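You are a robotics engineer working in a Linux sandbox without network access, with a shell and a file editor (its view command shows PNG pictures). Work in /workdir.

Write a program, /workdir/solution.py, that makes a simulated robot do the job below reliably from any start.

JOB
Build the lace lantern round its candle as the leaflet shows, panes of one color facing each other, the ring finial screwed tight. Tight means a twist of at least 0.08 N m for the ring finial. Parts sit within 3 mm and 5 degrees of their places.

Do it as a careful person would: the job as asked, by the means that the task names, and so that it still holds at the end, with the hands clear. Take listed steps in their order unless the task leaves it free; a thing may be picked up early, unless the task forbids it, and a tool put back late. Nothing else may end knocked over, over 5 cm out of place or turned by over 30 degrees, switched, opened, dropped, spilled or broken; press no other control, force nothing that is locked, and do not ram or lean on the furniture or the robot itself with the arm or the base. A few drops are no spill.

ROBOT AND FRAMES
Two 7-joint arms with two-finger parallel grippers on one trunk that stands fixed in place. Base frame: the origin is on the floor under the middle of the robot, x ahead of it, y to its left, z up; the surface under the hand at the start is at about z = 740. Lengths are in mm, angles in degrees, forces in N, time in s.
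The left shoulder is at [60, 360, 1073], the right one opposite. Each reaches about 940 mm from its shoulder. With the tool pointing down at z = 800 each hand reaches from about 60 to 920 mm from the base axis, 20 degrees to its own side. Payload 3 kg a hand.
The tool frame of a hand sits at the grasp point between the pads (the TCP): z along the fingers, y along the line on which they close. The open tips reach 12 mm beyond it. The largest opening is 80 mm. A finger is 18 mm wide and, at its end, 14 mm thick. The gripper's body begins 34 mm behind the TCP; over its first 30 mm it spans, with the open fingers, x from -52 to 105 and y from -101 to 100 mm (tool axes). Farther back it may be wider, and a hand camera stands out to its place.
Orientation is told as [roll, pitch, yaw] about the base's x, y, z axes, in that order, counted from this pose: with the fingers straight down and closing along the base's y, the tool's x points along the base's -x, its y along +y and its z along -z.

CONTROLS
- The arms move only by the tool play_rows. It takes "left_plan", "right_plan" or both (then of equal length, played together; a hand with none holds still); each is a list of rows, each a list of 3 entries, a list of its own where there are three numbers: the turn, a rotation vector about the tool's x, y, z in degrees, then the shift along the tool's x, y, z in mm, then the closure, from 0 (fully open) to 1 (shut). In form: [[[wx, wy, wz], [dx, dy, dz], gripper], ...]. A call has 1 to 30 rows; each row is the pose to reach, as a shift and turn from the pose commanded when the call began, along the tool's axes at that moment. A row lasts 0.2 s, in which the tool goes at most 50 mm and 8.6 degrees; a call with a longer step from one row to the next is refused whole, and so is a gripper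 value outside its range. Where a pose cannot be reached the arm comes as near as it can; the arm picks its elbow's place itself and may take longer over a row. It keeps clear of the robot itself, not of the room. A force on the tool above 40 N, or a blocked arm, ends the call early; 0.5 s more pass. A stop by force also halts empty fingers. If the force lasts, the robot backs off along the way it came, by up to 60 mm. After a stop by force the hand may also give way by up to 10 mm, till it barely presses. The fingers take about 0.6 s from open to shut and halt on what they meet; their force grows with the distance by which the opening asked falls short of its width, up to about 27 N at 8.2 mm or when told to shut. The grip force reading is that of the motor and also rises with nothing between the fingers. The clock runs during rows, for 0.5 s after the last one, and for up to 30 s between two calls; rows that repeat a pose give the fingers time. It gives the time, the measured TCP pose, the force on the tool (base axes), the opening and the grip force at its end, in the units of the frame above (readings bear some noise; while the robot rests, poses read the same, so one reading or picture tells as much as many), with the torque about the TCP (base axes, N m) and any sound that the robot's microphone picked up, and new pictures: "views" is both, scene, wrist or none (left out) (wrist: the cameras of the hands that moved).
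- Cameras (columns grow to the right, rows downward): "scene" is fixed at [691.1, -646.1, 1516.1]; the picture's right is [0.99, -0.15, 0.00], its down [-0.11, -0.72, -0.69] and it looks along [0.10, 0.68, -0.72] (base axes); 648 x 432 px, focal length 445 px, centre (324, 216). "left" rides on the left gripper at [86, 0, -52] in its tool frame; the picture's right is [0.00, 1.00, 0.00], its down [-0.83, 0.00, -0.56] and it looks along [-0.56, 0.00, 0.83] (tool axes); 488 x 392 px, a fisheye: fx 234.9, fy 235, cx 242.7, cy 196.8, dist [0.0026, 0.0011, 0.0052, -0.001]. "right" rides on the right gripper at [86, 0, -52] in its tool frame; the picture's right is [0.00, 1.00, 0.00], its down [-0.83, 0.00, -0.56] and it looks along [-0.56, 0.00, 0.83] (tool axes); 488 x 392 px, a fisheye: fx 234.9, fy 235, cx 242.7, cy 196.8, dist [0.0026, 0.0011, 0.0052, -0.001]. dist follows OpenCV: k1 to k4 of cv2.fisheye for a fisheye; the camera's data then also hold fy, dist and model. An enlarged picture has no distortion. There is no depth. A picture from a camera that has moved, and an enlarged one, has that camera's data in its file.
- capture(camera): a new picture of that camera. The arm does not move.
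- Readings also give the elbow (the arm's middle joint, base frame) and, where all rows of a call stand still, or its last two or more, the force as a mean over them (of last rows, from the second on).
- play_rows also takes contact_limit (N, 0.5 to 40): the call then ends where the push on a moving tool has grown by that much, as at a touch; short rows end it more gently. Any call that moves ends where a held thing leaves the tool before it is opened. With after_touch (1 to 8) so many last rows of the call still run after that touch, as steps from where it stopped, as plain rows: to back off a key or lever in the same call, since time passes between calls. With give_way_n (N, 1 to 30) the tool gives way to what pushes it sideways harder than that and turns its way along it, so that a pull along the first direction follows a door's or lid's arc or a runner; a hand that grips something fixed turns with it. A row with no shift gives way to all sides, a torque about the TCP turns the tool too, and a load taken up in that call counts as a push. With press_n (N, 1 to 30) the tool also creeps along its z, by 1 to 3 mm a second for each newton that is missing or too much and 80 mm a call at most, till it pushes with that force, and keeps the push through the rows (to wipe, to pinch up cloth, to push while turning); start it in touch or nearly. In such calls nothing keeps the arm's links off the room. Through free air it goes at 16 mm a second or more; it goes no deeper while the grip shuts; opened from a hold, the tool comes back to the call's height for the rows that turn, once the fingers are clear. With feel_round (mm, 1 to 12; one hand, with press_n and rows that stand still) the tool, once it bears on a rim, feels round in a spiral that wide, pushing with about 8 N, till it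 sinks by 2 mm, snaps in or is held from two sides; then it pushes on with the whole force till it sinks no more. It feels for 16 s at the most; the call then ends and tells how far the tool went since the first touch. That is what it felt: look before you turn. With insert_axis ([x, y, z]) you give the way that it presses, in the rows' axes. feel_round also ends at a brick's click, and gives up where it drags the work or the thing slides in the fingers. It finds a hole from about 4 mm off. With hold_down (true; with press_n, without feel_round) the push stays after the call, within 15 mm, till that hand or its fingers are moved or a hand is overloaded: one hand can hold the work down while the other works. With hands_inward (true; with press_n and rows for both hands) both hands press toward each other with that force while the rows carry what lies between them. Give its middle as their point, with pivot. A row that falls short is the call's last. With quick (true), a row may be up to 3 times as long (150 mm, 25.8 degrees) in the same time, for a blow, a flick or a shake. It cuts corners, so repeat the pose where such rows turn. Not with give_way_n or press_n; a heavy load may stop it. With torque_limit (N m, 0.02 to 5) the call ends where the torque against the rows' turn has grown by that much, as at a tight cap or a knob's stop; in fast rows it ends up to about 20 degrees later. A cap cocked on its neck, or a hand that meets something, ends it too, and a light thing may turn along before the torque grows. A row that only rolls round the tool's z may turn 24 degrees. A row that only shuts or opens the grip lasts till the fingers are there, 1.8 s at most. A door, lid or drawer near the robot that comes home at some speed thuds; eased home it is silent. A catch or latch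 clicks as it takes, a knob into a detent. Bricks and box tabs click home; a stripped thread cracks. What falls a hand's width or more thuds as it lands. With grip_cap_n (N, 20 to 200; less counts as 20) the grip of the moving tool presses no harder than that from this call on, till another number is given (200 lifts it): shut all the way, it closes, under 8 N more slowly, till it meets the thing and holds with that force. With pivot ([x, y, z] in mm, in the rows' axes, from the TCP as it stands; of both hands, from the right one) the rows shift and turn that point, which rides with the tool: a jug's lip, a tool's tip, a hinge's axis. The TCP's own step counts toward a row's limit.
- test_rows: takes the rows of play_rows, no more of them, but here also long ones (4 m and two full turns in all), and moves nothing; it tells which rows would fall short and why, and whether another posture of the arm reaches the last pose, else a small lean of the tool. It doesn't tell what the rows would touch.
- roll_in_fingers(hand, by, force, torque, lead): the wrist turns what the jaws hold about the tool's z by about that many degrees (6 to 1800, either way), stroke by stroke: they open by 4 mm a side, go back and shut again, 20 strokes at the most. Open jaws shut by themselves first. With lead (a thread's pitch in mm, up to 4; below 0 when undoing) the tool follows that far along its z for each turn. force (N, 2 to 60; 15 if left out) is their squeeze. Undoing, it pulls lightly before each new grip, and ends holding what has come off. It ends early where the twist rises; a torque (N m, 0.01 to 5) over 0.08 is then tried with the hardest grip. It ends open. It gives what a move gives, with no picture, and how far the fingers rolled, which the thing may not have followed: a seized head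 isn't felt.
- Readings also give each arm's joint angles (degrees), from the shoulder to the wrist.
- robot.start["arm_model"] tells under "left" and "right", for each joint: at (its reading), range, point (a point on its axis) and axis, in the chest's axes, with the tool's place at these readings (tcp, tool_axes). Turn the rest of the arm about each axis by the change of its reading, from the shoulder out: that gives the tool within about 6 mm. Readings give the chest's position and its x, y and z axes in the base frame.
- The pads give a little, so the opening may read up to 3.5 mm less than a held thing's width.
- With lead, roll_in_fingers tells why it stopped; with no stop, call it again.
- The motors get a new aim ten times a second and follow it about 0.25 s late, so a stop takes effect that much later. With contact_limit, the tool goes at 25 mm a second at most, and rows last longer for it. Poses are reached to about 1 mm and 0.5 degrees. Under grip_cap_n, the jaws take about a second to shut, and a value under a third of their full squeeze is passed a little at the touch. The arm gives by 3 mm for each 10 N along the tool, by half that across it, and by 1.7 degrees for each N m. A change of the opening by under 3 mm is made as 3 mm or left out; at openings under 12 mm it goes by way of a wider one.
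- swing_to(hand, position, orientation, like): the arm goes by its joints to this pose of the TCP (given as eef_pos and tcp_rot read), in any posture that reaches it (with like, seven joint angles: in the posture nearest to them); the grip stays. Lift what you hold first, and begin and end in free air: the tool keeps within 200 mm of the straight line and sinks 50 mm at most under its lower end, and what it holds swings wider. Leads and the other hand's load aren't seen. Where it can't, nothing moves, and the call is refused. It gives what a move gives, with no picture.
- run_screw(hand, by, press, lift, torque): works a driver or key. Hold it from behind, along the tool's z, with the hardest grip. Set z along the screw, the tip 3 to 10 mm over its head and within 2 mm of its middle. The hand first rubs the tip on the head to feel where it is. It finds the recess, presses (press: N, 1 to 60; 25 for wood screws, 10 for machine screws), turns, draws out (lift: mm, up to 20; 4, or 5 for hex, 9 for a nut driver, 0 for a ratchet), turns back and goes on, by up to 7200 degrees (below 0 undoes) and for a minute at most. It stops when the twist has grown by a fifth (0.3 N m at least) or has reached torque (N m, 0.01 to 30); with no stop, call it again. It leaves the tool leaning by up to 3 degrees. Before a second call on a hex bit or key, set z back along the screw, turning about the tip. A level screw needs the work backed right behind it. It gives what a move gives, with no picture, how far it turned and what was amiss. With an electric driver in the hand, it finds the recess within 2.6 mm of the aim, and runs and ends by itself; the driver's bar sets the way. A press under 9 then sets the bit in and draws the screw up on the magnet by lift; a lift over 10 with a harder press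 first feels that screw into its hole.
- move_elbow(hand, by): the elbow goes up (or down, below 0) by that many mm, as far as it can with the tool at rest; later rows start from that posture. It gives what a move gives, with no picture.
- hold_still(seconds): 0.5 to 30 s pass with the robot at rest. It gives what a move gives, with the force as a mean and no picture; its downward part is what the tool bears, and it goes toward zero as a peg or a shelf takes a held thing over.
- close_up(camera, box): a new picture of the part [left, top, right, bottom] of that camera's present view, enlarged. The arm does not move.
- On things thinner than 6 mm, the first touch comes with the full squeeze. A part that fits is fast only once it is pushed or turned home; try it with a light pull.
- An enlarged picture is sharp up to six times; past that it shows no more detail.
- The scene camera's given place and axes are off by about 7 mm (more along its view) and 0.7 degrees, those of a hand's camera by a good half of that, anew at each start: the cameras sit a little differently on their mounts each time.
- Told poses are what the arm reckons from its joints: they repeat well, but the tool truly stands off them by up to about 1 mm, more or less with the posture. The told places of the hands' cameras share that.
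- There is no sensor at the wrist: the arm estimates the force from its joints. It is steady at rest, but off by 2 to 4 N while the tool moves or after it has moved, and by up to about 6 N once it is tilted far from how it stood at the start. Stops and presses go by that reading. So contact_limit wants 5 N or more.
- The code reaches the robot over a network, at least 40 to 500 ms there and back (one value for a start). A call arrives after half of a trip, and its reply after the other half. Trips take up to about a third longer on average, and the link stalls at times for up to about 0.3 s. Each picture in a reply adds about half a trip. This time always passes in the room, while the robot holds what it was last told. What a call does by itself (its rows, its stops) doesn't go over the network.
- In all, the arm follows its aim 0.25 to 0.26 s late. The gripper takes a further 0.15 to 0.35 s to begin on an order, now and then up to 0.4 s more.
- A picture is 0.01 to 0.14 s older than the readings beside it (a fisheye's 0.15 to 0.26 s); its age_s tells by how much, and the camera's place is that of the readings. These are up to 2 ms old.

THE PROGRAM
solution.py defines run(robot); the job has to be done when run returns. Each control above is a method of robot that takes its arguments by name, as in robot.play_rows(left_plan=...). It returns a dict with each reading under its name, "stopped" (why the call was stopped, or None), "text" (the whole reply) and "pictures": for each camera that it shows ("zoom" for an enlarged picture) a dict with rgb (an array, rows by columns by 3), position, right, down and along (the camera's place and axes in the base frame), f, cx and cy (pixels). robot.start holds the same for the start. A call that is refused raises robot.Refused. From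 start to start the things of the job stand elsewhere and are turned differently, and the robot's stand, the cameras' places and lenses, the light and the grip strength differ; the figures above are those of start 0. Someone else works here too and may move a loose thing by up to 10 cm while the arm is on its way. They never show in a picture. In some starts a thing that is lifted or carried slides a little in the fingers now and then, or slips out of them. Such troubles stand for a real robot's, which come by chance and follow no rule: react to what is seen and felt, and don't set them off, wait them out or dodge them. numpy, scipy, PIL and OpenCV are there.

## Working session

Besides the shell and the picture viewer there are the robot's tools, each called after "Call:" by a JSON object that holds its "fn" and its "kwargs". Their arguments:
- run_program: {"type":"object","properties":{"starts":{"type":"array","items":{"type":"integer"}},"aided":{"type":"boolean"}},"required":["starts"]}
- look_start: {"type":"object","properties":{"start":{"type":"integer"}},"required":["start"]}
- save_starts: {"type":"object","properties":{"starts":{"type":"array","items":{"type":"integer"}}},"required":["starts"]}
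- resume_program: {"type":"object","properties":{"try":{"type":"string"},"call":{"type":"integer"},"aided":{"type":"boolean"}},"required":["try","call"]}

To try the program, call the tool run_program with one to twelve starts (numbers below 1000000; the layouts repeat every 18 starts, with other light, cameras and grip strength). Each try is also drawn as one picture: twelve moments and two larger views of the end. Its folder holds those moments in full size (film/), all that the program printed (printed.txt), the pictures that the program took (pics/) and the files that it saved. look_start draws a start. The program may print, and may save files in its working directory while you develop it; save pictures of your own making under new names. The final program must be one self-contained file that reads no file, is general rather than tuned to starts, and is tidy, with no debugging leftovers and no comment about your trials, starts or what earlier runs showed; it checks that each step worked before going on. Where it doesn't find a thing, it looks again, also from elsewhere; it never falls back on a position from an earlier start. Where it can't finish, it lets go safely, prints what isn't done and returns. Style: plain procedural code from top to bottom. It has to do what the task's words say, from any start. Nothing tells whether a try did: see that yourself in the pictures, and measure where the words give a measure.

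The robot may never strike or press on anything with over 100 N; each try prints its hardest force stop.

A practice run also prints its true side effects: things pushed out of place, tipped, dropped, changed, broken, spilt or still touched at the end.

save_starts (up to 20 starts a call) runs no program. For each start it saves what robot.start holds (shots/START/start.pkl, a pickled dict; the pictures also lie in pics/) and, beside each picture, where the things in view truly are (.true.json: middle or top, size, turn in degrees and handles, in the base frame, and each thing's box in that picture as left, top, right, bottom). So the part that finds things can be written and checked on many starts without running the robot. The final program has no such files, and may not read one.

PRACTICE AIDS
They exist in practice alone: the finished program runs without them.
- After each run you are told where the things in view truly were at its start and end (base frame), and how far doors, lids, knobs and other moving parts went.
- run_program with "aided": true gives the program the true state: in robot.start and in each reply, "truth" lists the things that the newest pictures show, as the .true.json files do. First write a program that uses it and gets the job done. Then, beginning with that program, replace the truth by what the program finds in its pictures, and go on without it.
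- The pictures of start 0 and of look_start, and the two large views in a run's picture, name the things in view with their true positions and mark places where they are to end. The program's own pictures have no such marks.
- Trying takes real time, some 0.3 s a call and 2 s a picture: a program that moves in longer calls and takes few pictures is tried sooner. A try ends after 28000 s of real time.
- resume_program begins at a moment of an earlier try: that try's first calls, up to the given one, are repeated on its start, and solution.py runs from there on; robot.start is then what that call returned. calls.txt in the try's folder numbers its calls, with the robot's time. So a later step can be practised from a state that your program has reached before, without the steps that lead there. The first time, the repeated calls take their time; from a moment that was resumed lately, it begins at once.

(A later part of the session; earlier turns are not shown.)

```bash
cd /workdir; cat src/d_vision.py
```

```text
# ---------------------------------------------------------------- seeing edges

TINT = {}                              # the mat's colour in each hand's camera
MAT = {}                               # the outline of the mat
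TABLE = 740.0


def eye_of(view):
    return view["tool"] @ EYE[view["hand"]]


def project(view, points):
    seen = carry(inv(eye_of(view)), points)
    return view["f"] * seen[..., :2] / np.maximum(seen[..., 2:], 1.0) + view["centre"]


def rays(view, pixels):
    return np.c_[(pixels - view["centre"]) / view["f"], np.ones(len(pixels))] @ eye_of(view)[:3, :3].T


def within(view, pixels, border=4):
    return ((pixels > border) & (pixels < np.array(view["image"].shape[1::-1]) - 1 - border)).all(-1)


def hidden(points, eye, solid, pose, grown):
    """Which points the solids of a model, grown by so much, hide from the eye."""
    points, eye = carry(inv(pose), points), carry(inv(pose), eye)
    result = np.zeros(len(points), bool)
    for faces in solid["faces"]:
        near = points @ faces[:, :3].T + faces[:, 3] - grown
        slope = (eye - points) @ faces[:, :3].T + 1e-9
        enter = np.where(slope < 0, -near / slope, 0).max(1).clip(0)
        result |= enter < np.where(slope > 0, -near / slope, 1).min(1).clip(None, 1)
    return result


def things(*but):
    return [(shape(name), pose) for name, pose in WORLD.items() if name not in but]


def screens(view, others):
    """What may stand between the camera and a thing: the hand and these others."""
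    if "fingers" not in view:
        view["fingers"] = finger_model(view["width"])
    return [(view["fingers"], view["tool"])] + others


def outline(view, solid, pose, others):
    """The edge samples of a model that the view shows: points, pixels and normals in the picture."""
    edges, eye = placed(pose, solid["edges"]), eye_of(view)[:3, 3]
    points, tangents, radius = edges[:, :3], edges[:, 3:6], edges[:, 6:]
    toward = eye - points
    across = toward - tangents * (toward * tangents).sum(1, keepdims=True)
    sine = np.clip(radius / norm(across, axis=1, keepdims=True), -0.9, 0.9)
    points = points + radius * (sine * unit(across) + np.sqrt(1 - sine ** 2) * np.cross(tangents, unit(across)))
    keep = within(view, project(view, points)) & (norm(across, axis=1) > 0.2 * norm(toward, axis=1))
    keep &= (points - eye) @ eye_of(view)[:3, 2] > 20
    for other, place, grown in [(solid, pose, -0.25)] + [(other, place, 1.0) for other, place in others]:
        keep[keep] = ~hidden(points[keep], eye, other, place, grown)
    pixels = project(view, points[keep])
    along = unit(project(view, points[keep] + 0.1 * tangents[keep]) - pixels)
    return points[keep], pixels, np.c_[along[:, 1], -along[:, 0]]


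def nearest_edges(view, pixels, normals, reach):
    """For each pixel the clearest edge within reach along its normal, and whether there is one."""
    steps = np.arange(-np.ceil(reach.max()) - 3, np.ceil(reach.max()) + 3.1, 0.5)
    along, profile = np.c_[-normals[:, 1], normals[:, 0]], 0
    for k in (-2, -1, 0, 1, 2):
        at = (pixels[:, None] + steps[:, None] * normals[:, None] + k * along[:, None]).astype(np.float32)
        profile = profile + cv2.remap(view["image"], at, None, cv2.INTER_CUBIC, borderMode=cv2.BORDER_REPLICATE) / 5
    slope = 2 * norm(gaussian_filter1d(profile, 1.4, axis=1, order=1), axis=2)
    peak = (slope >= np.roll(slope, 1, 1)) & (slope > np.roll(slope, -1, 1)) & (abs(steps) <= reach[:, None])
    worth = peak * (slope > 2.5) * slope / (slope + 15) * np.exp(-(steps / reach[:, None]) ** 2)
    best, row = worth.argmax(1).clip(1, len(steps) - 2), np.arange(len(pixels))
    before, at, after = slope[row, best - 1], slope[row, best], slope[row, best + 1]
    offset = steps[best] + 0.25 * np.clip((before - after) / np.minimum(before - 2 * at + after, -1e-6), -2, 2)
    return pixels + offset[:, None] * normals, worth[row, best] > 0


def sightings(view, solid, pose, others, reach):
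    """A row for each edge sample in view: point, normal and offset of the plane it is seen in, noise, found."""
    points, pixels, normals = outline(view, solid, pose, others)
    if not len(points):
        return np.zeros((0, 9))
    eye = eye_of(view)[:3, 3]
    pixel = (points - eye) @ eye_of(view)[:3, 2] / view["f"]
    seen, found = nearest_edges(view, pixels, normals, np.clip(reach / pixel, 1.5 + reach / 2, 25))
    planes = unit(np.cross(rays(view, seen), rays(view, seen + np.c_[-normals[:, 1], normals[:, 0]])))
    return np.c_[points, planes, planes @ eye, np.hypot(0.25 * pixel, 0.15), found]


def fit(views, solid, pose, spread, others=None, pivot=None, start=None, reaches=(2.5, 1.6, 1.0, 0.6, 0.6)):
    """Draws a model onto the edges in the views; gives its pose and the share of its edges that were found.

    It may shift along and turn about the axes of pivot by about spread. The others may hide it.
    """
    pivot = move(*pose[:3, 3]) if pivot is None else pivot
    prior, pose, share = pose, pose if start is None else start, 0.0
    for reach in reaches:
        rows = np.vstack([sightings(v, solid, pose, [] if others is None else screens(v, others), reach)
                          for v in views])
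        count, rows = len(rows), rows[rows[:, 8] > 0]
        if len(rows) < 12:
            return pose, 0.0
        own, planes, noise = carry(inv(pose), rows[:, :3]), rows[:, 3:6], rows[:, 7]
        for _ in range(4):
            points = carry(pose, own)
            error = (points * planes).sum(1) - rows[:, 6]
            weight = min(1, 20 / len(rows)) / noise ** 2 / (1 + (error / (noise + reach / 5)) ** 2) ** 2
            levers = np.cross(points - pivot[:3, 3], planes) * np.pi / 180
            slopes = np.c_[planes @ pivot[:3, :3], levers @ pivot[:3, :3]]
            moved = inv(pivot) @ pose @ inv(prior) @ pivot
            stiffness = 1 / np.square(spread)
            step = np.linalg.solve(slopes.T * weight @ slopes + np.diag(stiffness),
                                   -slopes.T @ (weight * error) - stiffness * np.r_[moved[:3, 3], turn_of(moved)])
            pose = pivot @ pose_of(step[:3], step[3:]) @ inv(pivot) @ pose
        share = (abs(error) < 2.5 * noise).sum() / count
    return pose, share


def best_fit(views, solid, pose, spread, others, pivot, moves):
    """Fits a model from where it is thought to be, and from where one of these moves matches it best."""
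    start = moves[sum(match(view, solid, pose, screens(view, others), moves, 1.5) for view in views).argmax()]
    near, far = [fit(views, solid, first @ pose, spread, others, first @ pivot) for first in (np.eye(4), start)]
    return far if far[1] > near[1] + 0.03 else near


def edge_maps(view, shrink):
    """How clearly an edge runs through each pixel of the shrunk picture, for eight directions."""
    if ("edges", shrink) not in view:
        image = cv2.resize(view["image"], None, fx=1 / shrink, fy=1 / shrink, interpolation=cv2.INTER_AREA)
        dx, dy = cv2.Sobel(image, -1, 1, 0) / 8, cv2.Sobel(image, -1, 0, 1) / 8
        slopes = np.array([norm(dx * np.cos(a) + dy * np.sin(a), axis=2) for a in np.arange(8) * np.pi / 8], "f4")
        clear = np.maximum(slopes - 1.5 * np.roll(slopes, 4, 0) - 1, 0)
        view["edges", shrink] = np.array([cv2.GaussianBlur(c / (c + 8), (0, 0), 0.6) for c in clear])
    return view["edges", shrink]


def match(view, solid, pose, others, moves, grain):
    """How well the model's edges meet the picture's after each of these small moves; grain is their spacing."""
    points, _, normals = outline(view, solid, pose, others)
    if len(points) < 12:
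        return np.zeros(len(moves))
    skip = len(points) // 150 + 1
    points, normals = points[::skip], normals[::skip]
    pixel = np.median((points - eye_of(view)[:3, 3]) @ eye_of(view)[:3, 2]) / view["f"]
    shrink = int(np.clip(round(0.6 * grain / pixel), 1, 10))
    maps = edge_maps(view, shrink)
    direction = np.round(np.arctan2(normals[:, 1], normals[:, 0]) * 8 / np.pi).astype(int) % 8
    moved = points @ moves[:, :3, :3].transpose(0, 2, 1) + moves[:, None, :3, 3]
    at = ((project(view, moved) + 0.5) / shrink).astype(int).clip(0, np.array(maps.shape[:0:-1]) - 1)
    return maps[direction, at[..., 1], at[..., 0]].mean(1)


def nudges(pivot, *ranges):
    """All combinations of three shifts along and three turns about the axes of pivot, as moves."""
    grid = np.array(list(itertools.product(*ranges)), float)
    moves = np.tile(np.eye(4), (len(grid), 1, 1))
    moves[:, :3, :3], moves[:, :3, 3] = Rotation.from_rotvec(grid[:, 3:], degrees=True).as_matrix(), grid[:, :3]
    return pivot @ moves @ inv(pivot)


def span(half, step):
    return np.arange(-(half // step), half // step + 1) * step


def distinct(poses, apart, count):
    """The first few of the poses that lie so far apart."""
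    kept = []
    for pose in poses:
        if len(kept) < count and all(norm((pose - other)[:3, 3]) > apart for other in kept):
            kept.append(pose)
    return kept


def calibrate(hand, tilt=None):
    """Finds how the camera truly sits on the hand from where it sees the open fingers.

    With tilt, a level rotation vector, the camera is turned by just that and only its place is sought.
    """
    views = [photo(hand, carry(AT[hand], block((-9, 9), (side * 40, side * 58), (-8, 12))), 18) for side in (1, -1)]
    tool, fingers, eye = AT[hand], dict(finger_model(80), faces=[]), eye_of(views[0])
    pivot, prior, spread = move(*eye[:3, 3]), tool, (5, 5, 5, 0.4, 0.4, 0.4)
    if tilt is not None:
        prior, spread = pivot @ pose_of(turn=-tilt) @ inv(pivot) @ tool, (5, 5, 5, 0.01, 0.01, 0.4)
    moves = nudges(eye, span(14, 1), span(14, 1), span(20, 2), [0], [0], [0])
    worth = sum(match(view, fingers, prior, [], moves, 1.0) for view in views)
    tries = [fit(views, fingers, prior, spread, pivot=pivot, start=start, reaches=(1.2, 0.8, 0.5, 0.4))
             for start in distinct(moves[np.argsort(-worth)[:500]] @ prior, 2.5, 14)]
    seen, share = max(tries, key=lambda result: result[1])
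    if share > 0.85:
        EYE[hand] = inv(seen) @ eye
    return share > 0.85


# ---------------------------------------------------------------- finding things

def chroma(view):
    logs = np.log(cv2.GaussianBlur(view["image"], (0, 0), 0.8) + 3)
    return np.dstack([logs[..., 0] - logs[..., 1], logs[..., 2] - logs[..., 1]])


def learn_tint(view):
    values = chroma(view).reshape(-1, 2)
    bluish = (values[:, 1] - values[:, 0] > 0.12) & (values[:, 0] > -0.4)
    TINT[view["hand"]] = np.median(values[bluish if bluish.any() else ~bluish], axis=0)


def colours(view):
    """A mask for each colour, judged against that of the mat."""
    if "colours" not in view:
        red, blue = np.moveaxis(chroma(view) - TINT[view["hand"]], 2, 0)
        view["colours"] = {"mat": (abs(red) < 0.15) & (blue - red > -0.14) & (blue < 0.2),
                           "white": (abs(red - 0.08) < 0.16) & (abs(blue + 0.22) < 0.15),
                           "brown": (red > 0.3) & (red < 0.7) & (blue < -0.35) & (blue > -0.95),
                           "yellow": (red > 0.02) & (red < 0.38) & (blue < -0.55) & (blue > -1.3),
                           "gold": (red > -0.03) & (blue < -0.5),
                           "teal": (red < -0.25) & (blue > -0.4), "pink": (red > 0.27) & (blue > -0.18)}
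        view["colours"]["pane"] = view["colours"]["teal"] | view["colours"]["pink"]
    return view["colours"]


def shows(view, mask, points):
    pixels = project(view, points)
    inside = within(view, pixels, 0)
    at = np.where(inside[..., None], pixels + 0.5, 0).astype(int)
    return mask[at[..., 1], at[..., 0]] & inside


def cover(view, bodies):
    """The pixels that these models cover."""
    mask = np.zeros(view["image"].shape[:2], np.uint8)
    for solid, pose in bodies:
        for points in solid["solids"]:
            if (carry(inv(eye_of(view)) @ pose, points)[:, 2] > 5).all():
                cv2.fillConvexPoly(mask, cv2.convexHull(project(view, carry(pose, points)).round().astype("i4")), 1)
    return mask > 0


def likeness(view, name, pose):
    """How far the colours inside and round a thing's outline agree with it being there, from 0 to 1."""
    solid, masks = shape(name), colours(view)
    inside = cover(view, [(solid, pose)])
    scale = view["f"] / norm(pose[:3, 3] - eye_of(view)[:3, 3])
    distance = cv2.distanceTransform((~inside).astype(np.uint8), cv2.DIST_L2, 3)
    halo = (distance > 1 + 1.5 * scale) & (distance < 2 + 5 * scale) & ~cover(view, screens(view, things(name)))
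    whole = within(view, project(view, corners(name, pose)), 0).mean()
    tinted = shows(view, masks[solid["colour"]], carry(pose, solid["spots"])).mean()
    bare = masks["mat"][inside].sum() / (inside.sum() + 1)
    spill = masks[solid["colour"]][halo].sum() / (halo.sum() + inside.sum() / 20 + 1)
    return whole * np.sqrt(tinted) * (1 - bare) * (1 - spill)


def resting(name, tilt=0.0, roll=0.0, height=0.0):
    """A thing's pose when it rests tilted so, with its middle over the origin."""
    pose = spin(y=tilt) @ spin(z=roll)
    points = corners(name, pose)
    return move(*-(points.min(0) + points.max(0))[:2] / 2, height - points[:, 2].min()) @ pose


def rests(name):
    """The ways in which a thing may rest, each with the turn that its search must cover; the usual way first."""
    if name == "lantern":
        return [(spin(z=yaw_of(WORLD[name]) - 45), 90)]
    standing, lying = (resting(name), shape(name)["period"]), (resting(name, 90), 180)
    return {"finial": [(resting(name, 103, 90), 360), standing],
            "socket": [standing, (lying[0], 360)], "candle": [standing, (lying[0], 360)],
            "post": [(resting(name, height=6), 90), standing, lying],
            "teal": [(resting(name, height=5), 180), lying], "pink": [(resting(name, height=5), 180), lying]
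            }.get(kind(name), [standing])


def search(view, name, rest, period, cells):
    """The likeliest poses of a thing that rests so on one of these cells of the table."""
    solid, found = shape(name), []
    spots = carry(rest, solid["spots"])
    mask = colours(view)[solid["colour"]] & ~cover(view, screens(view, things(name)))
    breadth = np.ptp(corners(name, rest)[:, :2], axis=0).max()
    for yaw in np.arange(0, period or 1, np.clip(480 / breadth, 3, 10)):
        turned = carry(spin(z=yaw), spots)
        likely = cells[shows(view, mask, cells[:, None] + turned[[0, len(spots) // 2, -1]]).sum(1) > 1]
        share = shows(view, mask, likely[:, None] + turned).mean(1)
        likely, share = likely[share > 0.6], share[share > 0.6]
        tiles = (likely[:, 0] // 60) * 1000 + likely[:, 1] // 60
        for tile in np.unique(tiles):
            places = likely[tiles == tile]
            moves = np.tile(np.eye(4), (len(places), 1, 1))
            moves[:, :3, 3] = places - places.mean(0)
            pose = move(*places.mean(0)) @ spin(z=yaw) @ rest
            worth = match(view, solid, pose, screens(view, []), moves, 3.0) * (0.5 + share[tiles == tile])
            found.append((worth.max(), moves[worth.argmax()] @ pose))
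    return distinct([pose for _, pose in sorted(found, key=lambda item: -item[0])], 10, 4)


def grid(low, high, step):
    x, y = np.meshgrid(np.arange(low[0], high[0], step), np.arange(low[1], high[1], step), indexing="ij")
    return np.c_[x.ravel(), y.ravel(), np.full(x.size, TABLE)]


def patches(cells, seen, gaps, least):
    """The cells of the patches marked on a grid that have at least this share of the largest one's size."""
    marks = np.pad(seen.reshape(len(np.unique(cells[:, 0])), -1).astype(np.uint8), 8)
    marks = cv2.morphologyEx(marks, cv2.MORPH_CLOSE, np.ones((gaps, gaps)))
    marks = cv2.morphologyEx(marks, cv2.MORPH_OPEN, np.ones((max(gaps, 3), max(gaps, 3))))
    labels = cv2.connectedComponents(marks)[1][8:-8, 8:-8].ravel()
    sizes = np.bincount(labels, labels > 0)
    return cells[(labels > 0) & (sizes[labels] >= least * sizes.max())]


def find_mat(views):
    """Notes the outline of the mat that the work lies on."""
    cells = grid((400, -800), (1200, 800), 4)
    patch = patches(cells, np.any([shows(view, colours(view)["mat"], cells) for view in views], axis=0), 1, 1.0)
    if len(patch) < 1000:
        raise Trouble("the mat is not in view")
    MAT["sides"] = ConvexHull(patch[:, :2]).equations


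def on_mat(points):
    """How far inside the mat's outline the points lie."""
    return -(points[..., :2] @ MAT["sides"][:, :2].T + MAT["sides"][:, 2]).max(-1)


def find_leaflet(views):
    """Notes the leaflet, which leans away from the robot, as something to keep clear of."""
    cells = grid((780, -800), (1100, 800), 4)
    white = np.any([shows(v, colours(v)["white"] & ~cover(v, screens(v, things())), cells) for v in views], axis=0)
    bare = np.any([shows(view, colours(view)["mat"], cells) for view in views], axis=0)
    paper = patches(cells, white & ~bare & (on_mat(cells) > 25), 5, 0.08)
    if len(paper) > 50:
        foot = paper[ConvexHull(paper[:, :2]).vertices]
        MODELS["leaflet"], WORLD["leaflet"] = bulk(np.r_[foot, foot + [100, 0, 270], foot + [200, 0, 0]]), np.eye(4)


def refine(views, name, pose, radius):
    """Looks for a resting thing within radius of a pose; gives its pose and how sure that is, from 0 to 1."""
    middle = move(*corners(name, pose).mean(0))
    turns = span(min(radius, 8), 2) if shape(name)["period"] or lean_of(pose) > 20 else [0]
    moves = nudges(middle, span(radius, 1.5), span(radius, 1.5), [0], [0], [0], turns)
    tilts = {"post": (0.7, 0.7), "teal": (0.3, 3), "pink": (0.3, 3)}.get(kind(name), (0.05, 0.05))
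    pivot, tilts = (pose, tilts) if lean_of(pose) < 20 else (middle, (2, 2))
    pose, share = best_fit(views, shape(name), pose, (3, 3, 0.5, *tilts, 4), things(name), pivot, moves)
    return pose, share * max(likeness(view, name, pose) for view in views)


def candidates(views, name, ways):
    """Where a thing may be in wide views, the likeliest first: pose and the hand that saw it."""
    found, cells = [], grid((400, -800), (1100, 800), 3)
    for view, (rest, period) in itertools.product(views, ways):
        for pose in search(view, name, rest, period, cells[on_mat(cells) > 3]):
            pose, share = fit([view], shape(name), pose, (4, 4, 0.3, 0.2, 0.2, 5), things(name))
            found.append((share * likeness(view, name, pose), pose, view["hand"]))
    return [(pose, hand) for worth, pose, hand in sorted(found, key=lambda item: -item[0]) if worth > 0.05]
```

```bash
cd /workdir; cat src/e_plan.py src/f_look.py
```

```text
# ---------------------------------------------------------------- planning

MOVABLE = ("finial", "candle", "socket", "roof", "frame")
SEATED = {}                            # the parts in place, each with its seat on the plinth

BODY = [((-34, 34), (-101, 101), (-105, -34)), ((-54, -34), (-55, 55), (-105, -38)),
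        ((34, 108), (-28, 28), (-100, -38)), ((-58, 58), (-58, 58), (-250, -105))]
HAND = bulk(*[block(*box) for box in BODY])


def skin(box, step):
    points = block(*[np.linspace(low, high, int((high - low) / step) + 2) for low, high in box])
    return points[((points == points.min(0)) | (points == points.max(0))).any(1)]


BODY_POINTS = np.vstack([skin(box, step) for box, step in zip(BODY, (14, 14, 14, 28))])
FINGER_POINTS = np.r_[skin(((-8.5, 8.5), (0, 14), (-5, 11.5)), 8), block((-10, 0, 10), [21], [-12]),
                      block((-10, 0, 10), (14, 27), (-20, -30))]
BALL = np.vstack([disc(np.cos(a), np.sin(a), int(14 * np.cos(a)) + 1) for a in np.radians([-90, -65, -40, -15, 20])])


def clearance(points, obstacles, least=30.0):
    for solid, pose in obstacles:
        own = carry(inv(pose), points)
        own = own[((own > solid["corners"].min(0) - least) & (own < solid["corners"].max(0) + least)).all(1)]
        for faces in solid["faces"] if len(own) else []:
            least = min(least, (own @ faces[:, :3].T + faces[:, 3]).max(1).min())
    return least


def wrist_of(hand, tool):
    """Where the wrist's axes meet while the forearm points at the shoulder."""
    axis = tool[:3, 2]
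    toward = shoulder(hand) - tool[:3, 3]
    return tool[:3, 3] - 207 * axis + 88 * unit(toward - axis * (toward @ axis))


def room(hand, tool, opening, obstacles):
    """The free room round forearm and hand; the fingers, whose shape is known best, are granted 4 mm more."""
    finger = FINGER_POINTS + [0, opening / 2, 0]
    fingers, body = carry(tool, np.r_[finger, finger * [1, -1, 1]]), carry(tool, BODY_POINTS)
    if fingers[:, 2].min() < TABLE + 0.8:
        return 0.0
    wrist = wrist_of(hand, tool)
    back = unit(shoulder(hand) - wrist)
    inward = unit(np.cross(back, tool[:3, 2])) * SIDE[hand]
    arm = (wrist + np.array([0 * back, 65 * inward, 90 * back + 60 * inward]))[:, None] + 72 * BALL
    return min(clearance(fingers, obstacles) + 4, clearance(np.r_[body, np.vstack(arm)], obstacles),
               body[:, 2].min() - TABLE)


def reach_left(hand, tool):
    return 719 - norm(shoulder(hand) - wrist_of(hand, tool))


def twist(hand, tool):
    """How far the wrist is turned from the middle of its range."""
    return split(hand, tool)[6] - bearing(hand, tool[:3, 3]) + 45 * SIDE[hand]


def spare(hand, tool):
    """What is left of the arm's reach in mm, or of its wrist's turn in half degrees."""
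    return min(reach_left(hand, tool), 2 * (158 - abs(twist(hand, tool))))


def raised(pose, height):
    return move(z=height) @ pose


def burden(hand, tool, lift, opening, obstacles, limit=np.inf):
    """How awkward it is to come straight down to this pose from lift higher; infinite where it can't be done."""
    reach = min(spare(hand, tool), spare(hand, raised(tool, lift)))
    cost = lean_of(tool @ DOWN) / 8 + max(0, 35 - reach) / 4
    if reach < 4 or cost > limit:
        return np.inf
    free = min(room(hand, raised(tool, height), opening, obstacles) for height in np.linspace(0, lift, 4))
    return cost + max(0, 14 - free) / 2 if free > 4.9 else np.inf


GRIPS = {                              # width gripped, opening to come with, pads' middle on the part, yaw step, leans
    "plinth": (34.5, 47, (0, 41.75, 14.5), 90, (0, 12)),
    "socket": (48, 62, (0, 0, 26), 20, (0, 10, 20, 30)),
    "candle": (36.6, 52, (0, 0, 38), 20, (0, 10, 20, 30)),
    "post": (18, 32, (0, 0, 122), 90, (0, 8, 16, 24)),
    "teal": (73, 80, (0, 0, 101), 180, (0, 6, 12, 18, 24)),
    "pink": (73, 80, (0, 0, 101), 180, (0, 6, 12, 18, 24)),
    "frame": (30, 43, (0, 42, 9), 90, (0, 10)),
    "roof": (24, 38, (0, 0, 46), 90, (0, 10)),
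    "finial": (5.6, 24, (0, 0, 31), 180, (0,))}
SIDE_GRIPS = {                         # for a part that lies: width gripped, opening, place along the part
    "socket": (48, 62, 8), "candle": (36.6, 52, 12), "post": (18, 32, 75), "teal": (73, 80, 60), "pink": (73, 80, 60),
    "finial": (19.6, 36, 2.5)}


def tipped(pads, tip, side, lean):
    """The tool pose that brings the pads to this pose, tipped about their x, turned, and leant about their y."""
    return pads @ spin(x=tip) @ spin(z=side) @ spin(y=lean) @ DOWN @ move(z=-6)


def top_grasps(name, step=None, leans=None):
    """The grasps by which a part can be set in its seat: tool pose on the part, width and opening."""
    size, opening, point, usual_step, usual_leans = GRIPS[kind(name)]
    leans = leans or usual_leans
    return [(tipped(spin(z=yaw) @ move(*point), 0, side, lean), size, opening)
            for yaw in range(0, 360, step or usual_step) for side in ((0, 180) if point[1] else (0,))
            for lean in sorted({*leans, *np.negative(leans)})]


def side_grasps(name, pose, sides=(0,)):
    """The grasps from above on a part that lies on its side; with side 0 the camera is at its foot."""
    size, opening, along = SIDE_GRIPS[kind(name)]
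    grasps = []
    for side, lean in itertools.product(sides, (0, -12, 12, -24, 24, -36, 36)):
        tool = spin(z=np.degrees(np.arctan2(pose[1, 2], pose[0, 2])) + side) @ spin(y=lean) @ DOWN
        tool[:3, 3] = carry(pose, [0, 0, along])
        low = carry(tool, FINGER_POINTS)[:, 2].min()
        grasps.append((inv(pose) @ raised(tool, max(0, TABLE + 1.0 - low)), size, opening))
    return grasps


def usual_grasps(name, pose=None):
    pose = WORLD[name] if pose is None else pose
    return top_grasps(name) if lean_of(pose) < 20 else side_grasps(name, pose)


def other_grasps(name):
    """Awkward grasps that will do to move a part from a tight or far spot."""
    if not upright(name):
        hub = [(spin(z=flip) @ move(0, 4.5 + 0.16 * abs(lean), 5.9) @ spin(x=90) @ spin(z=side) @ spin(y=lean)
                @ move(z=-12), 11.8, 30) for flip, side, lean in itertools.product((0, 180), (0, 180), (0, -12, 12))]
        return side_grasps(name, WORLD[name], [180]) + (hub if name == "finial" else [])
    if name == "socket":
        return top_grasps(name, 5, range(20, 57, 4)) + [
            (tipped(spin(z=yaw) @ move(0, 22.2, 25), -tip, side, lean), 5.6, 22)
            for yaw, tip, side, lean in itertools.product(range(0, 360, 8), range(12, 31, 3), (0, 180), (0, -12, 12))]
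    if name == "candle":
        return top_grasps(name, 5, range(20, 57, 4)) + [
            (tipped(spin(z=yaw) @ move(z=38), tip, 0, lean), 36.6, 56)
            for yaw, tip, lean in itertools.product(range(0, 360, 10), (-24, -12, 12, 24), range(-44, 45, 11))]
    return []


def squared(grasp):
    """What becomes of a grasp from above once the pads have turned the part square to themselves."""
    tip = np.degrees(np.arcsin(grasp[2, 1])) if grasp[2, 2] < -0.7 else 0
    return grasp @ move(z=6) @ spin(x=tip) @ move(z=-6)


def upright(name):
    return lean_of(WORLD[name]) < 20


def lift_for(name):
    """How far above its grasp, or above where it is let go, the hand must be able to go straight up."""
    return {"post": 90, "teal": 115, "pink": 115}.get(kind(name), 50)


def best_goal(hand, name, grasp, opening, goals, limit=np.inf):
    """Of the poses that a held part may go to, the one that suits its grasp best, and at what cost."""
    best, obstacles = (limit, None), things(name)
    for goal in goals:
        turning = abs(twist(hand, goal @ grasp)) / 200
        cost = turning + burden(hand, goal @ grasp, lift_for(name), opening, obstacles, best[0] - turning)
        if cost < best[0]:
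            best = cost, goal
    return best


def plan(name, goals=None, grasps=None):
    """The easiest way to take a part and bring it to one of the goals: hand, grasp, width, opening and goal."""
    pose, obstacles, best, least = WORLD[name], things(name), None, np.inf
    grasps = sorted(usual_grasps(name) if grasps is None else grasps, key=lambda grasp: lean_of(pose @ grasp[0] @ DOWN))
    for (grasp, size, opening), hand in itertools.product(grasps, HANDS):
        cost = max(0, -SIDE[hand] * pose[1, 3]) / 100
        cost += 2 * sum((name, hand) == tried[:2] and norm((grasp - tried[2])[:3, :3]) < 0.3 for tried in TRIED)
        cost += burden(hand, pose @ grasp, lift_for(name), opening, obstacles, least - cost)
        more, goal = 0, None
        if goals and cost < least:
            more, goal = best_goal(hand, name, squared(grasp), opening, goals, least - cost)
        if cost + more < least and (goal is not None or not goals):
            best, least = (hand, grasp, size, opening, goal), cost + more
    return best


def meeting(giver):
    """Where a hand can offer its part so that the other takes it by the top: pose, grasp, width and opening."""
    (name, held), options = HELD[giver], []
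    for grasp, size, opening in top_grasps(name, leans=[0]):
        between = held @ grasp
        if kind(name) != "finial" and abs(between[1, 1]) < 0.98:
            continue
        down, across = unit(between[:3, 2] + UP), unit(between[:3, 2] - UP) * SIDE[giver]
        turned = np.eye(4)
        turned[:3, :3] = np.cross(across, -down), across, -down
        for azimuth in (0, 20, -20):
            tool = move(560, 0, 1020) @ spin(z=azimuth) @ turned
            cost = max(abs(twist(giver, tool)), abs(twist(OTHER[giver], tool @ between))) + abs(azimuth)
            options.append((cost, tool, grasp, size, opening))
    return min(options, key=lambda option: option[0])[1:]


def ground_gap(cells, outline, obstacles):
    """For each cell, how far an outline laid on it stays from the obstacles, seen from above."""
    least = np.full(len(cells), 999.0)
    for solid, pose in obstacles:
        other = carry(pose, solid["corners"])[:, :2]
        sides = ConvexHull((other[:, None] - outline[None, :, :2]).reshape(-1, 2)).equations
        least = np.minimum(least, (cells[:, :2] @ sides[:, :2].T + sides[:, 2]).max(1))
    return least


def lantern_sites():
    """Poses for the plinth where both arms reach all of the lantern, the best first."""
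    cells, sites = grid((560, -140), (790, 141), 8), []
    stretch = np.max([norm(cells[:, :2] - shoulder(hand)[:2], axis=1) for hand in HANDS], axis=0)
    for yaw in range(0, 90, 6):
        outline = corners("plinth", spin(z=yaw))
        cost = np.maximum(stretch, 725) + np.maximum(0, stretch - 750) * 2
        cost[(stretch > 775) | (on_mat(cells[:, None] + outline).min(1) < 8)] = np.inf
        for name, pose in WORLD.items():
            if name != "plinth":
                free = ground_gap(cells, outline, [(shape(name), pose)])
                shifting = {"finial": 15, "candle": 40, "socket": 40, "roof": 70, "frame": 90}.get(name, np.inf)
                cost += np.where(free < 9, shifting, np.maximum(0, 25 - free) * (name != "finial"))
        sites += [(cost[k], move(*cells[k]) @ spin(z=yaw)) for k in np.argsort(cost)[:3] if cost[k] < np.inf]
    return [pose for _, pose in sorted(sites, key=lambda site: site[0])]


def parking_places(name, keep_off):
    """Free poses on the mat for a part as it rests now, the nearest first."""
    points = corners(name, WORLD[name])
    rest = move(*-points.mean(0)[:2], -points[:, 2].min()) @ WORLD[name]
    cells, places = grid((540, -560), (880, 561), 20), []
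    for yaw in range(0, shape(name)["period"] * (1 if upright(name) else 2) or 1, 30):
        outline = corners(name, spin(z=yaw) @ rest)
        free = ground_gap(cells, outline, things(name) + keep_off)
        cost = norm(cells[:, :2] - WORLD[name][:2, 3], axis=1) + 5 * np.maximum(0, 35 - free)
        cost[(free < 14) | (on_mat(cells[:, None] + outline).min(1) < 8)] = np.inf
        places += [(cost[k], move(*cells[k]) @ spin(z=yaw) @ rest) for k in np.argsort(cost)[:25] if cost[k] < np.inf]
    return [pose for _, pose in sorted(places, key=lambda place: place[0])]


def site_gap(name, pose, site):
    return ground_gap(np.zeros((1, 3)), corners(name, pose), [(MODELS["tower"], site)])[0]


def handy(name, pose, site, limit=7.0):
    """Whether a part at this pose can be taken with ease while the lantern stands at the site."""
    obstacles = things(name, "plinth", "lantern") + [(MODELS["tower"], site)]
    return any(burden(hand, pose @ grasp, lift_for(name), opening, obstacles, limit) < limit
               for grasp, _, opening in usual_grasps(name, pose) for hand in HANDS)


def alike(name, pose):
    """The poses in which a part looks and fits the same."""
    step = 20 if name in ("socket", "candle", "finial") else shape(name)["period"]
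    return [pose @ spin(z=yaw) for yaw in range(0, 360, step)] if lean_of(pose) < 20 else [pose]


# ---------------------------------------------------------------- getting about and looking

LOOKOUTS = [{"left": (640, 190), "right": (640, -230)}, {"left": (600, 330), "right": (600, -60)},
            {"left": (690, 40), "right": (690, -400)}]
SURE, CERTAIN = 0.3, 0.6               # the scores from which a thing counts as seen, and as beyond doubt


def in_reach(hand, tool):
    """A pose drawn toward the shoulder till the arm reaches it."""
    while reach_left(hand, tool) < 8:
        tool = move(*5 * unit((shoulder(hand) - tool[:3, 3]) * [1, 1, 0])) @ tool
    return tool


def rest_pose(hand, height=1060):
    return join([660, 430 * SIDE[hand], height, 0, 0, 0, 0])


def at_height(hand, tool, height):
    """A pose raised to at least this height, as far as the arm reaches there."""
    return in_reach(hand, raised(tool, max(0, height - tool[2, 3])))


def unwind(hand):
    """Swings an arm whose shoulder has wound up toward its stop back into its first posture, high over the work."""
    if abs(LINK[hand + "_joint angles"][0]) > 110:
        play({hand: way(hand, AT[hand], at_height(hand, AT[hand], 1130))})
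        if AT[hand][2, 3] > 1020:
            call("swing_to", hand=hand, position=rest_pose(hand, 1130)[:3, 3].tolist(), orientation=[0, 0, 0],
                 like=LINK["robot"].start[hand + "_joint angles"])
            note(hand, told(hand))


def travel(hand, goal):
    """Goes up, over and down, just so high that the hand and its load pass over everything."""
    name, held = HELD.get(hand, (None, None))
    obstacles = things(name)
    load = carry(held, skin(np.percentile(shape(name)["corners"], (0, 100), axis=0).T, 15)) if name else FINGER_POINTS
    if gap(AT[hand], goal)[0] < 15 and gap(AT[hand], goal)[1] < 10:
        return go(hand, goal, speed=100)
    if gap(AT[hand], goal)[0] > 60:
        unwind(hand)
    for height in np.arange(min(max(AT[hand][2, 3], goal[2, 3]), 1100), 1101, 12):
        ends = [at_height(hand, tool, height) for tool in (AT[hand], goal)]
        if all(room(hand, tool, OPENING[hand] if not name else width(hand), obstacles) > 20
               and clearance(carry(tool, load), obstacles) > 24 and carry(tool, load)[:, 2].min() > TABLE + 25
               for tool in ends + way(hand, *ends, 100)):
            break
    return go(hand, *ends, goal)


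def stand_by(hand):
    if gap(AT[hand], rest_pose(hand))[0] > 10:
        travel(hand, rest_pose(hand))


def wide_views(places):
    """A wide picture of the mat from each hand, taken above these places."""
    goals = {hand: join([*places[hand], 1120, 0, 12, 0, 0]) for hand in HANDS}
    for hand in HANDS:
        unwind(hand)
        go(hand, at_height(hand, AT[hand], 1060))
    if play({hand: way(hand, AT[hand], goals[hand]) for hand in HANDS}):
        raise Trouble("the hands did not get to their lookouts")
    return [photo(hand, block((x - 100, x + 340), (y - 330, y + 330), [TABLE])) for hand, (x, y) in places.items()]


def inspect(hand, name, pose, radius=9.0):
    """Looks closely where a thing should be; gives the picture, the thing's pose and how sure that is."""
    view = photo(hand, corners(name, pose)[:, None] + 1.5 * radius * np.array([[1, 1, 0], [-1, -1, 0]]))
    return (view, *refine([view], name, pose, radius))


def sight(hand, name, pose, radius=9.0):
    """Notes the pose of a thing that should be within radius of this one; gives the picture."""
    view, pose, sure = inspect(hand, name, pose, radius)
    if sure < SURE:
        raise Trouble("the %s is not where it should be" % name)
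    WORLD[name] = pose
    return view


def weigh(name, options, scores):
    """Inspects poses, each by its hand, till one is beyond doubt; notes the best so far and its score."""
    for pose, hand in options:
        if scores[name] < CERTAIN:
            _, pose, sure = inspect(hand, name, pose)
            if sure > scores[name]:
                WORLD[name], scores[name] = pose, sure


def best_placed(views, pose):
    """The hand whose wide view has a pose nearest to its middle."""
    return min(views, key=lambda view: norm(project(view, pose[:3, 3]) - view["centre"]))["hand"]


def find(names):
    """Looks for things where they were, then all over the mat, from one lookout after another.

    Gives the wide pictures taken and the names not found.
    """
    scores, pictures, known = dict.fromkeys(names, SURE), [], bool(WORLD)
    for places in LOOKOUTS:
        views = wide_views(places)
        pictures += views
        if not MAT:
            for view in views:
                learn_tint(view)
            find_mat(views)
        for name in names if known else []:
            weigh(name, [(pose, best_placed(views, pose)) for pose in [WORLD[name], *ROUTE.get(name, [])]], scores)
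        for name in names:
            if scores[name] < CERTAIN:
                weigh(name, candidates(views, name, rests(name)[:None if known else 1])[:4], scores)
        if min(scores.values()) >= CERTAIN:
            break
    return pictures, [name for name in names if scores[name] == SURE]


def level(hand):
    """Trims the tilt of a hand's camera against the level plinth, and then its place against the fingers."""
    travel(hand, in_reach(hand, join([*WORLD["plinth"][:2, 3] - [50, -40 * SIDE[hand]], 960, 0, 5, 0, 0])))
    view, pose, sure = inspect(hand, "plinth", WORLD["plinth"], 14)
    seen, share = fit([view], shape("plinth"), pose, (3, 3, 3, 1, 1, 1), things("plinth"))
    trusted = sure > SURE and share > 0.6 and lean_of(seen) < 2
    if not calibrate(hand, np.degrees(np.cross(seen[:3, 2], UP)) if trusted else None):
        print("The %s camera could not be checked against its fingers." % hand)


def unpack_racks(views):
    """Notes the posts and panes in their racks one by one, the panes by their colours."""
    posts, panes = WORLD.pop("postrack"), WORLD.pop("panerack")
    WORLD.update(poststand=posts, panestand=panes)
    for k, seat in enumerate(MODELS["postrack"]["seats"]):
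        WORLD["post %d" % k] = posts @ seat
    seats = [panes @ seat for seat in MODELS["panerack"]["seats"]]
    face = block([0], np.linspace(-34, 34, 18), (107, 103, 99))
    tealness = [sum(shows(view, colours(view)["teal"], carry(seat, face)).mean()
                    - shows(view, colours(view)["pink"], carry(seat, face)).mean() for view in views) for seat in seats]
    for k, name in zip(np.argsort(tealness), ("pink 0", "pink 1", "teal 0", "teal 1")):
        WORLD[name] = seats[k]


def survey():
    for hand in HANDS:
        calibrate(hand)
    views, missing = find(["plinth", "frame", "roof", "postrack", "panerack", "candle", "socket", "finial"])
    if missing:
        raise Trouble("not found: " + ", ".join(missing))
    find_leaflet(views)
    unpack_racks(views)
    for hand in HANDS:
        stand_by(OTHER[hand])
        level(hand)
```

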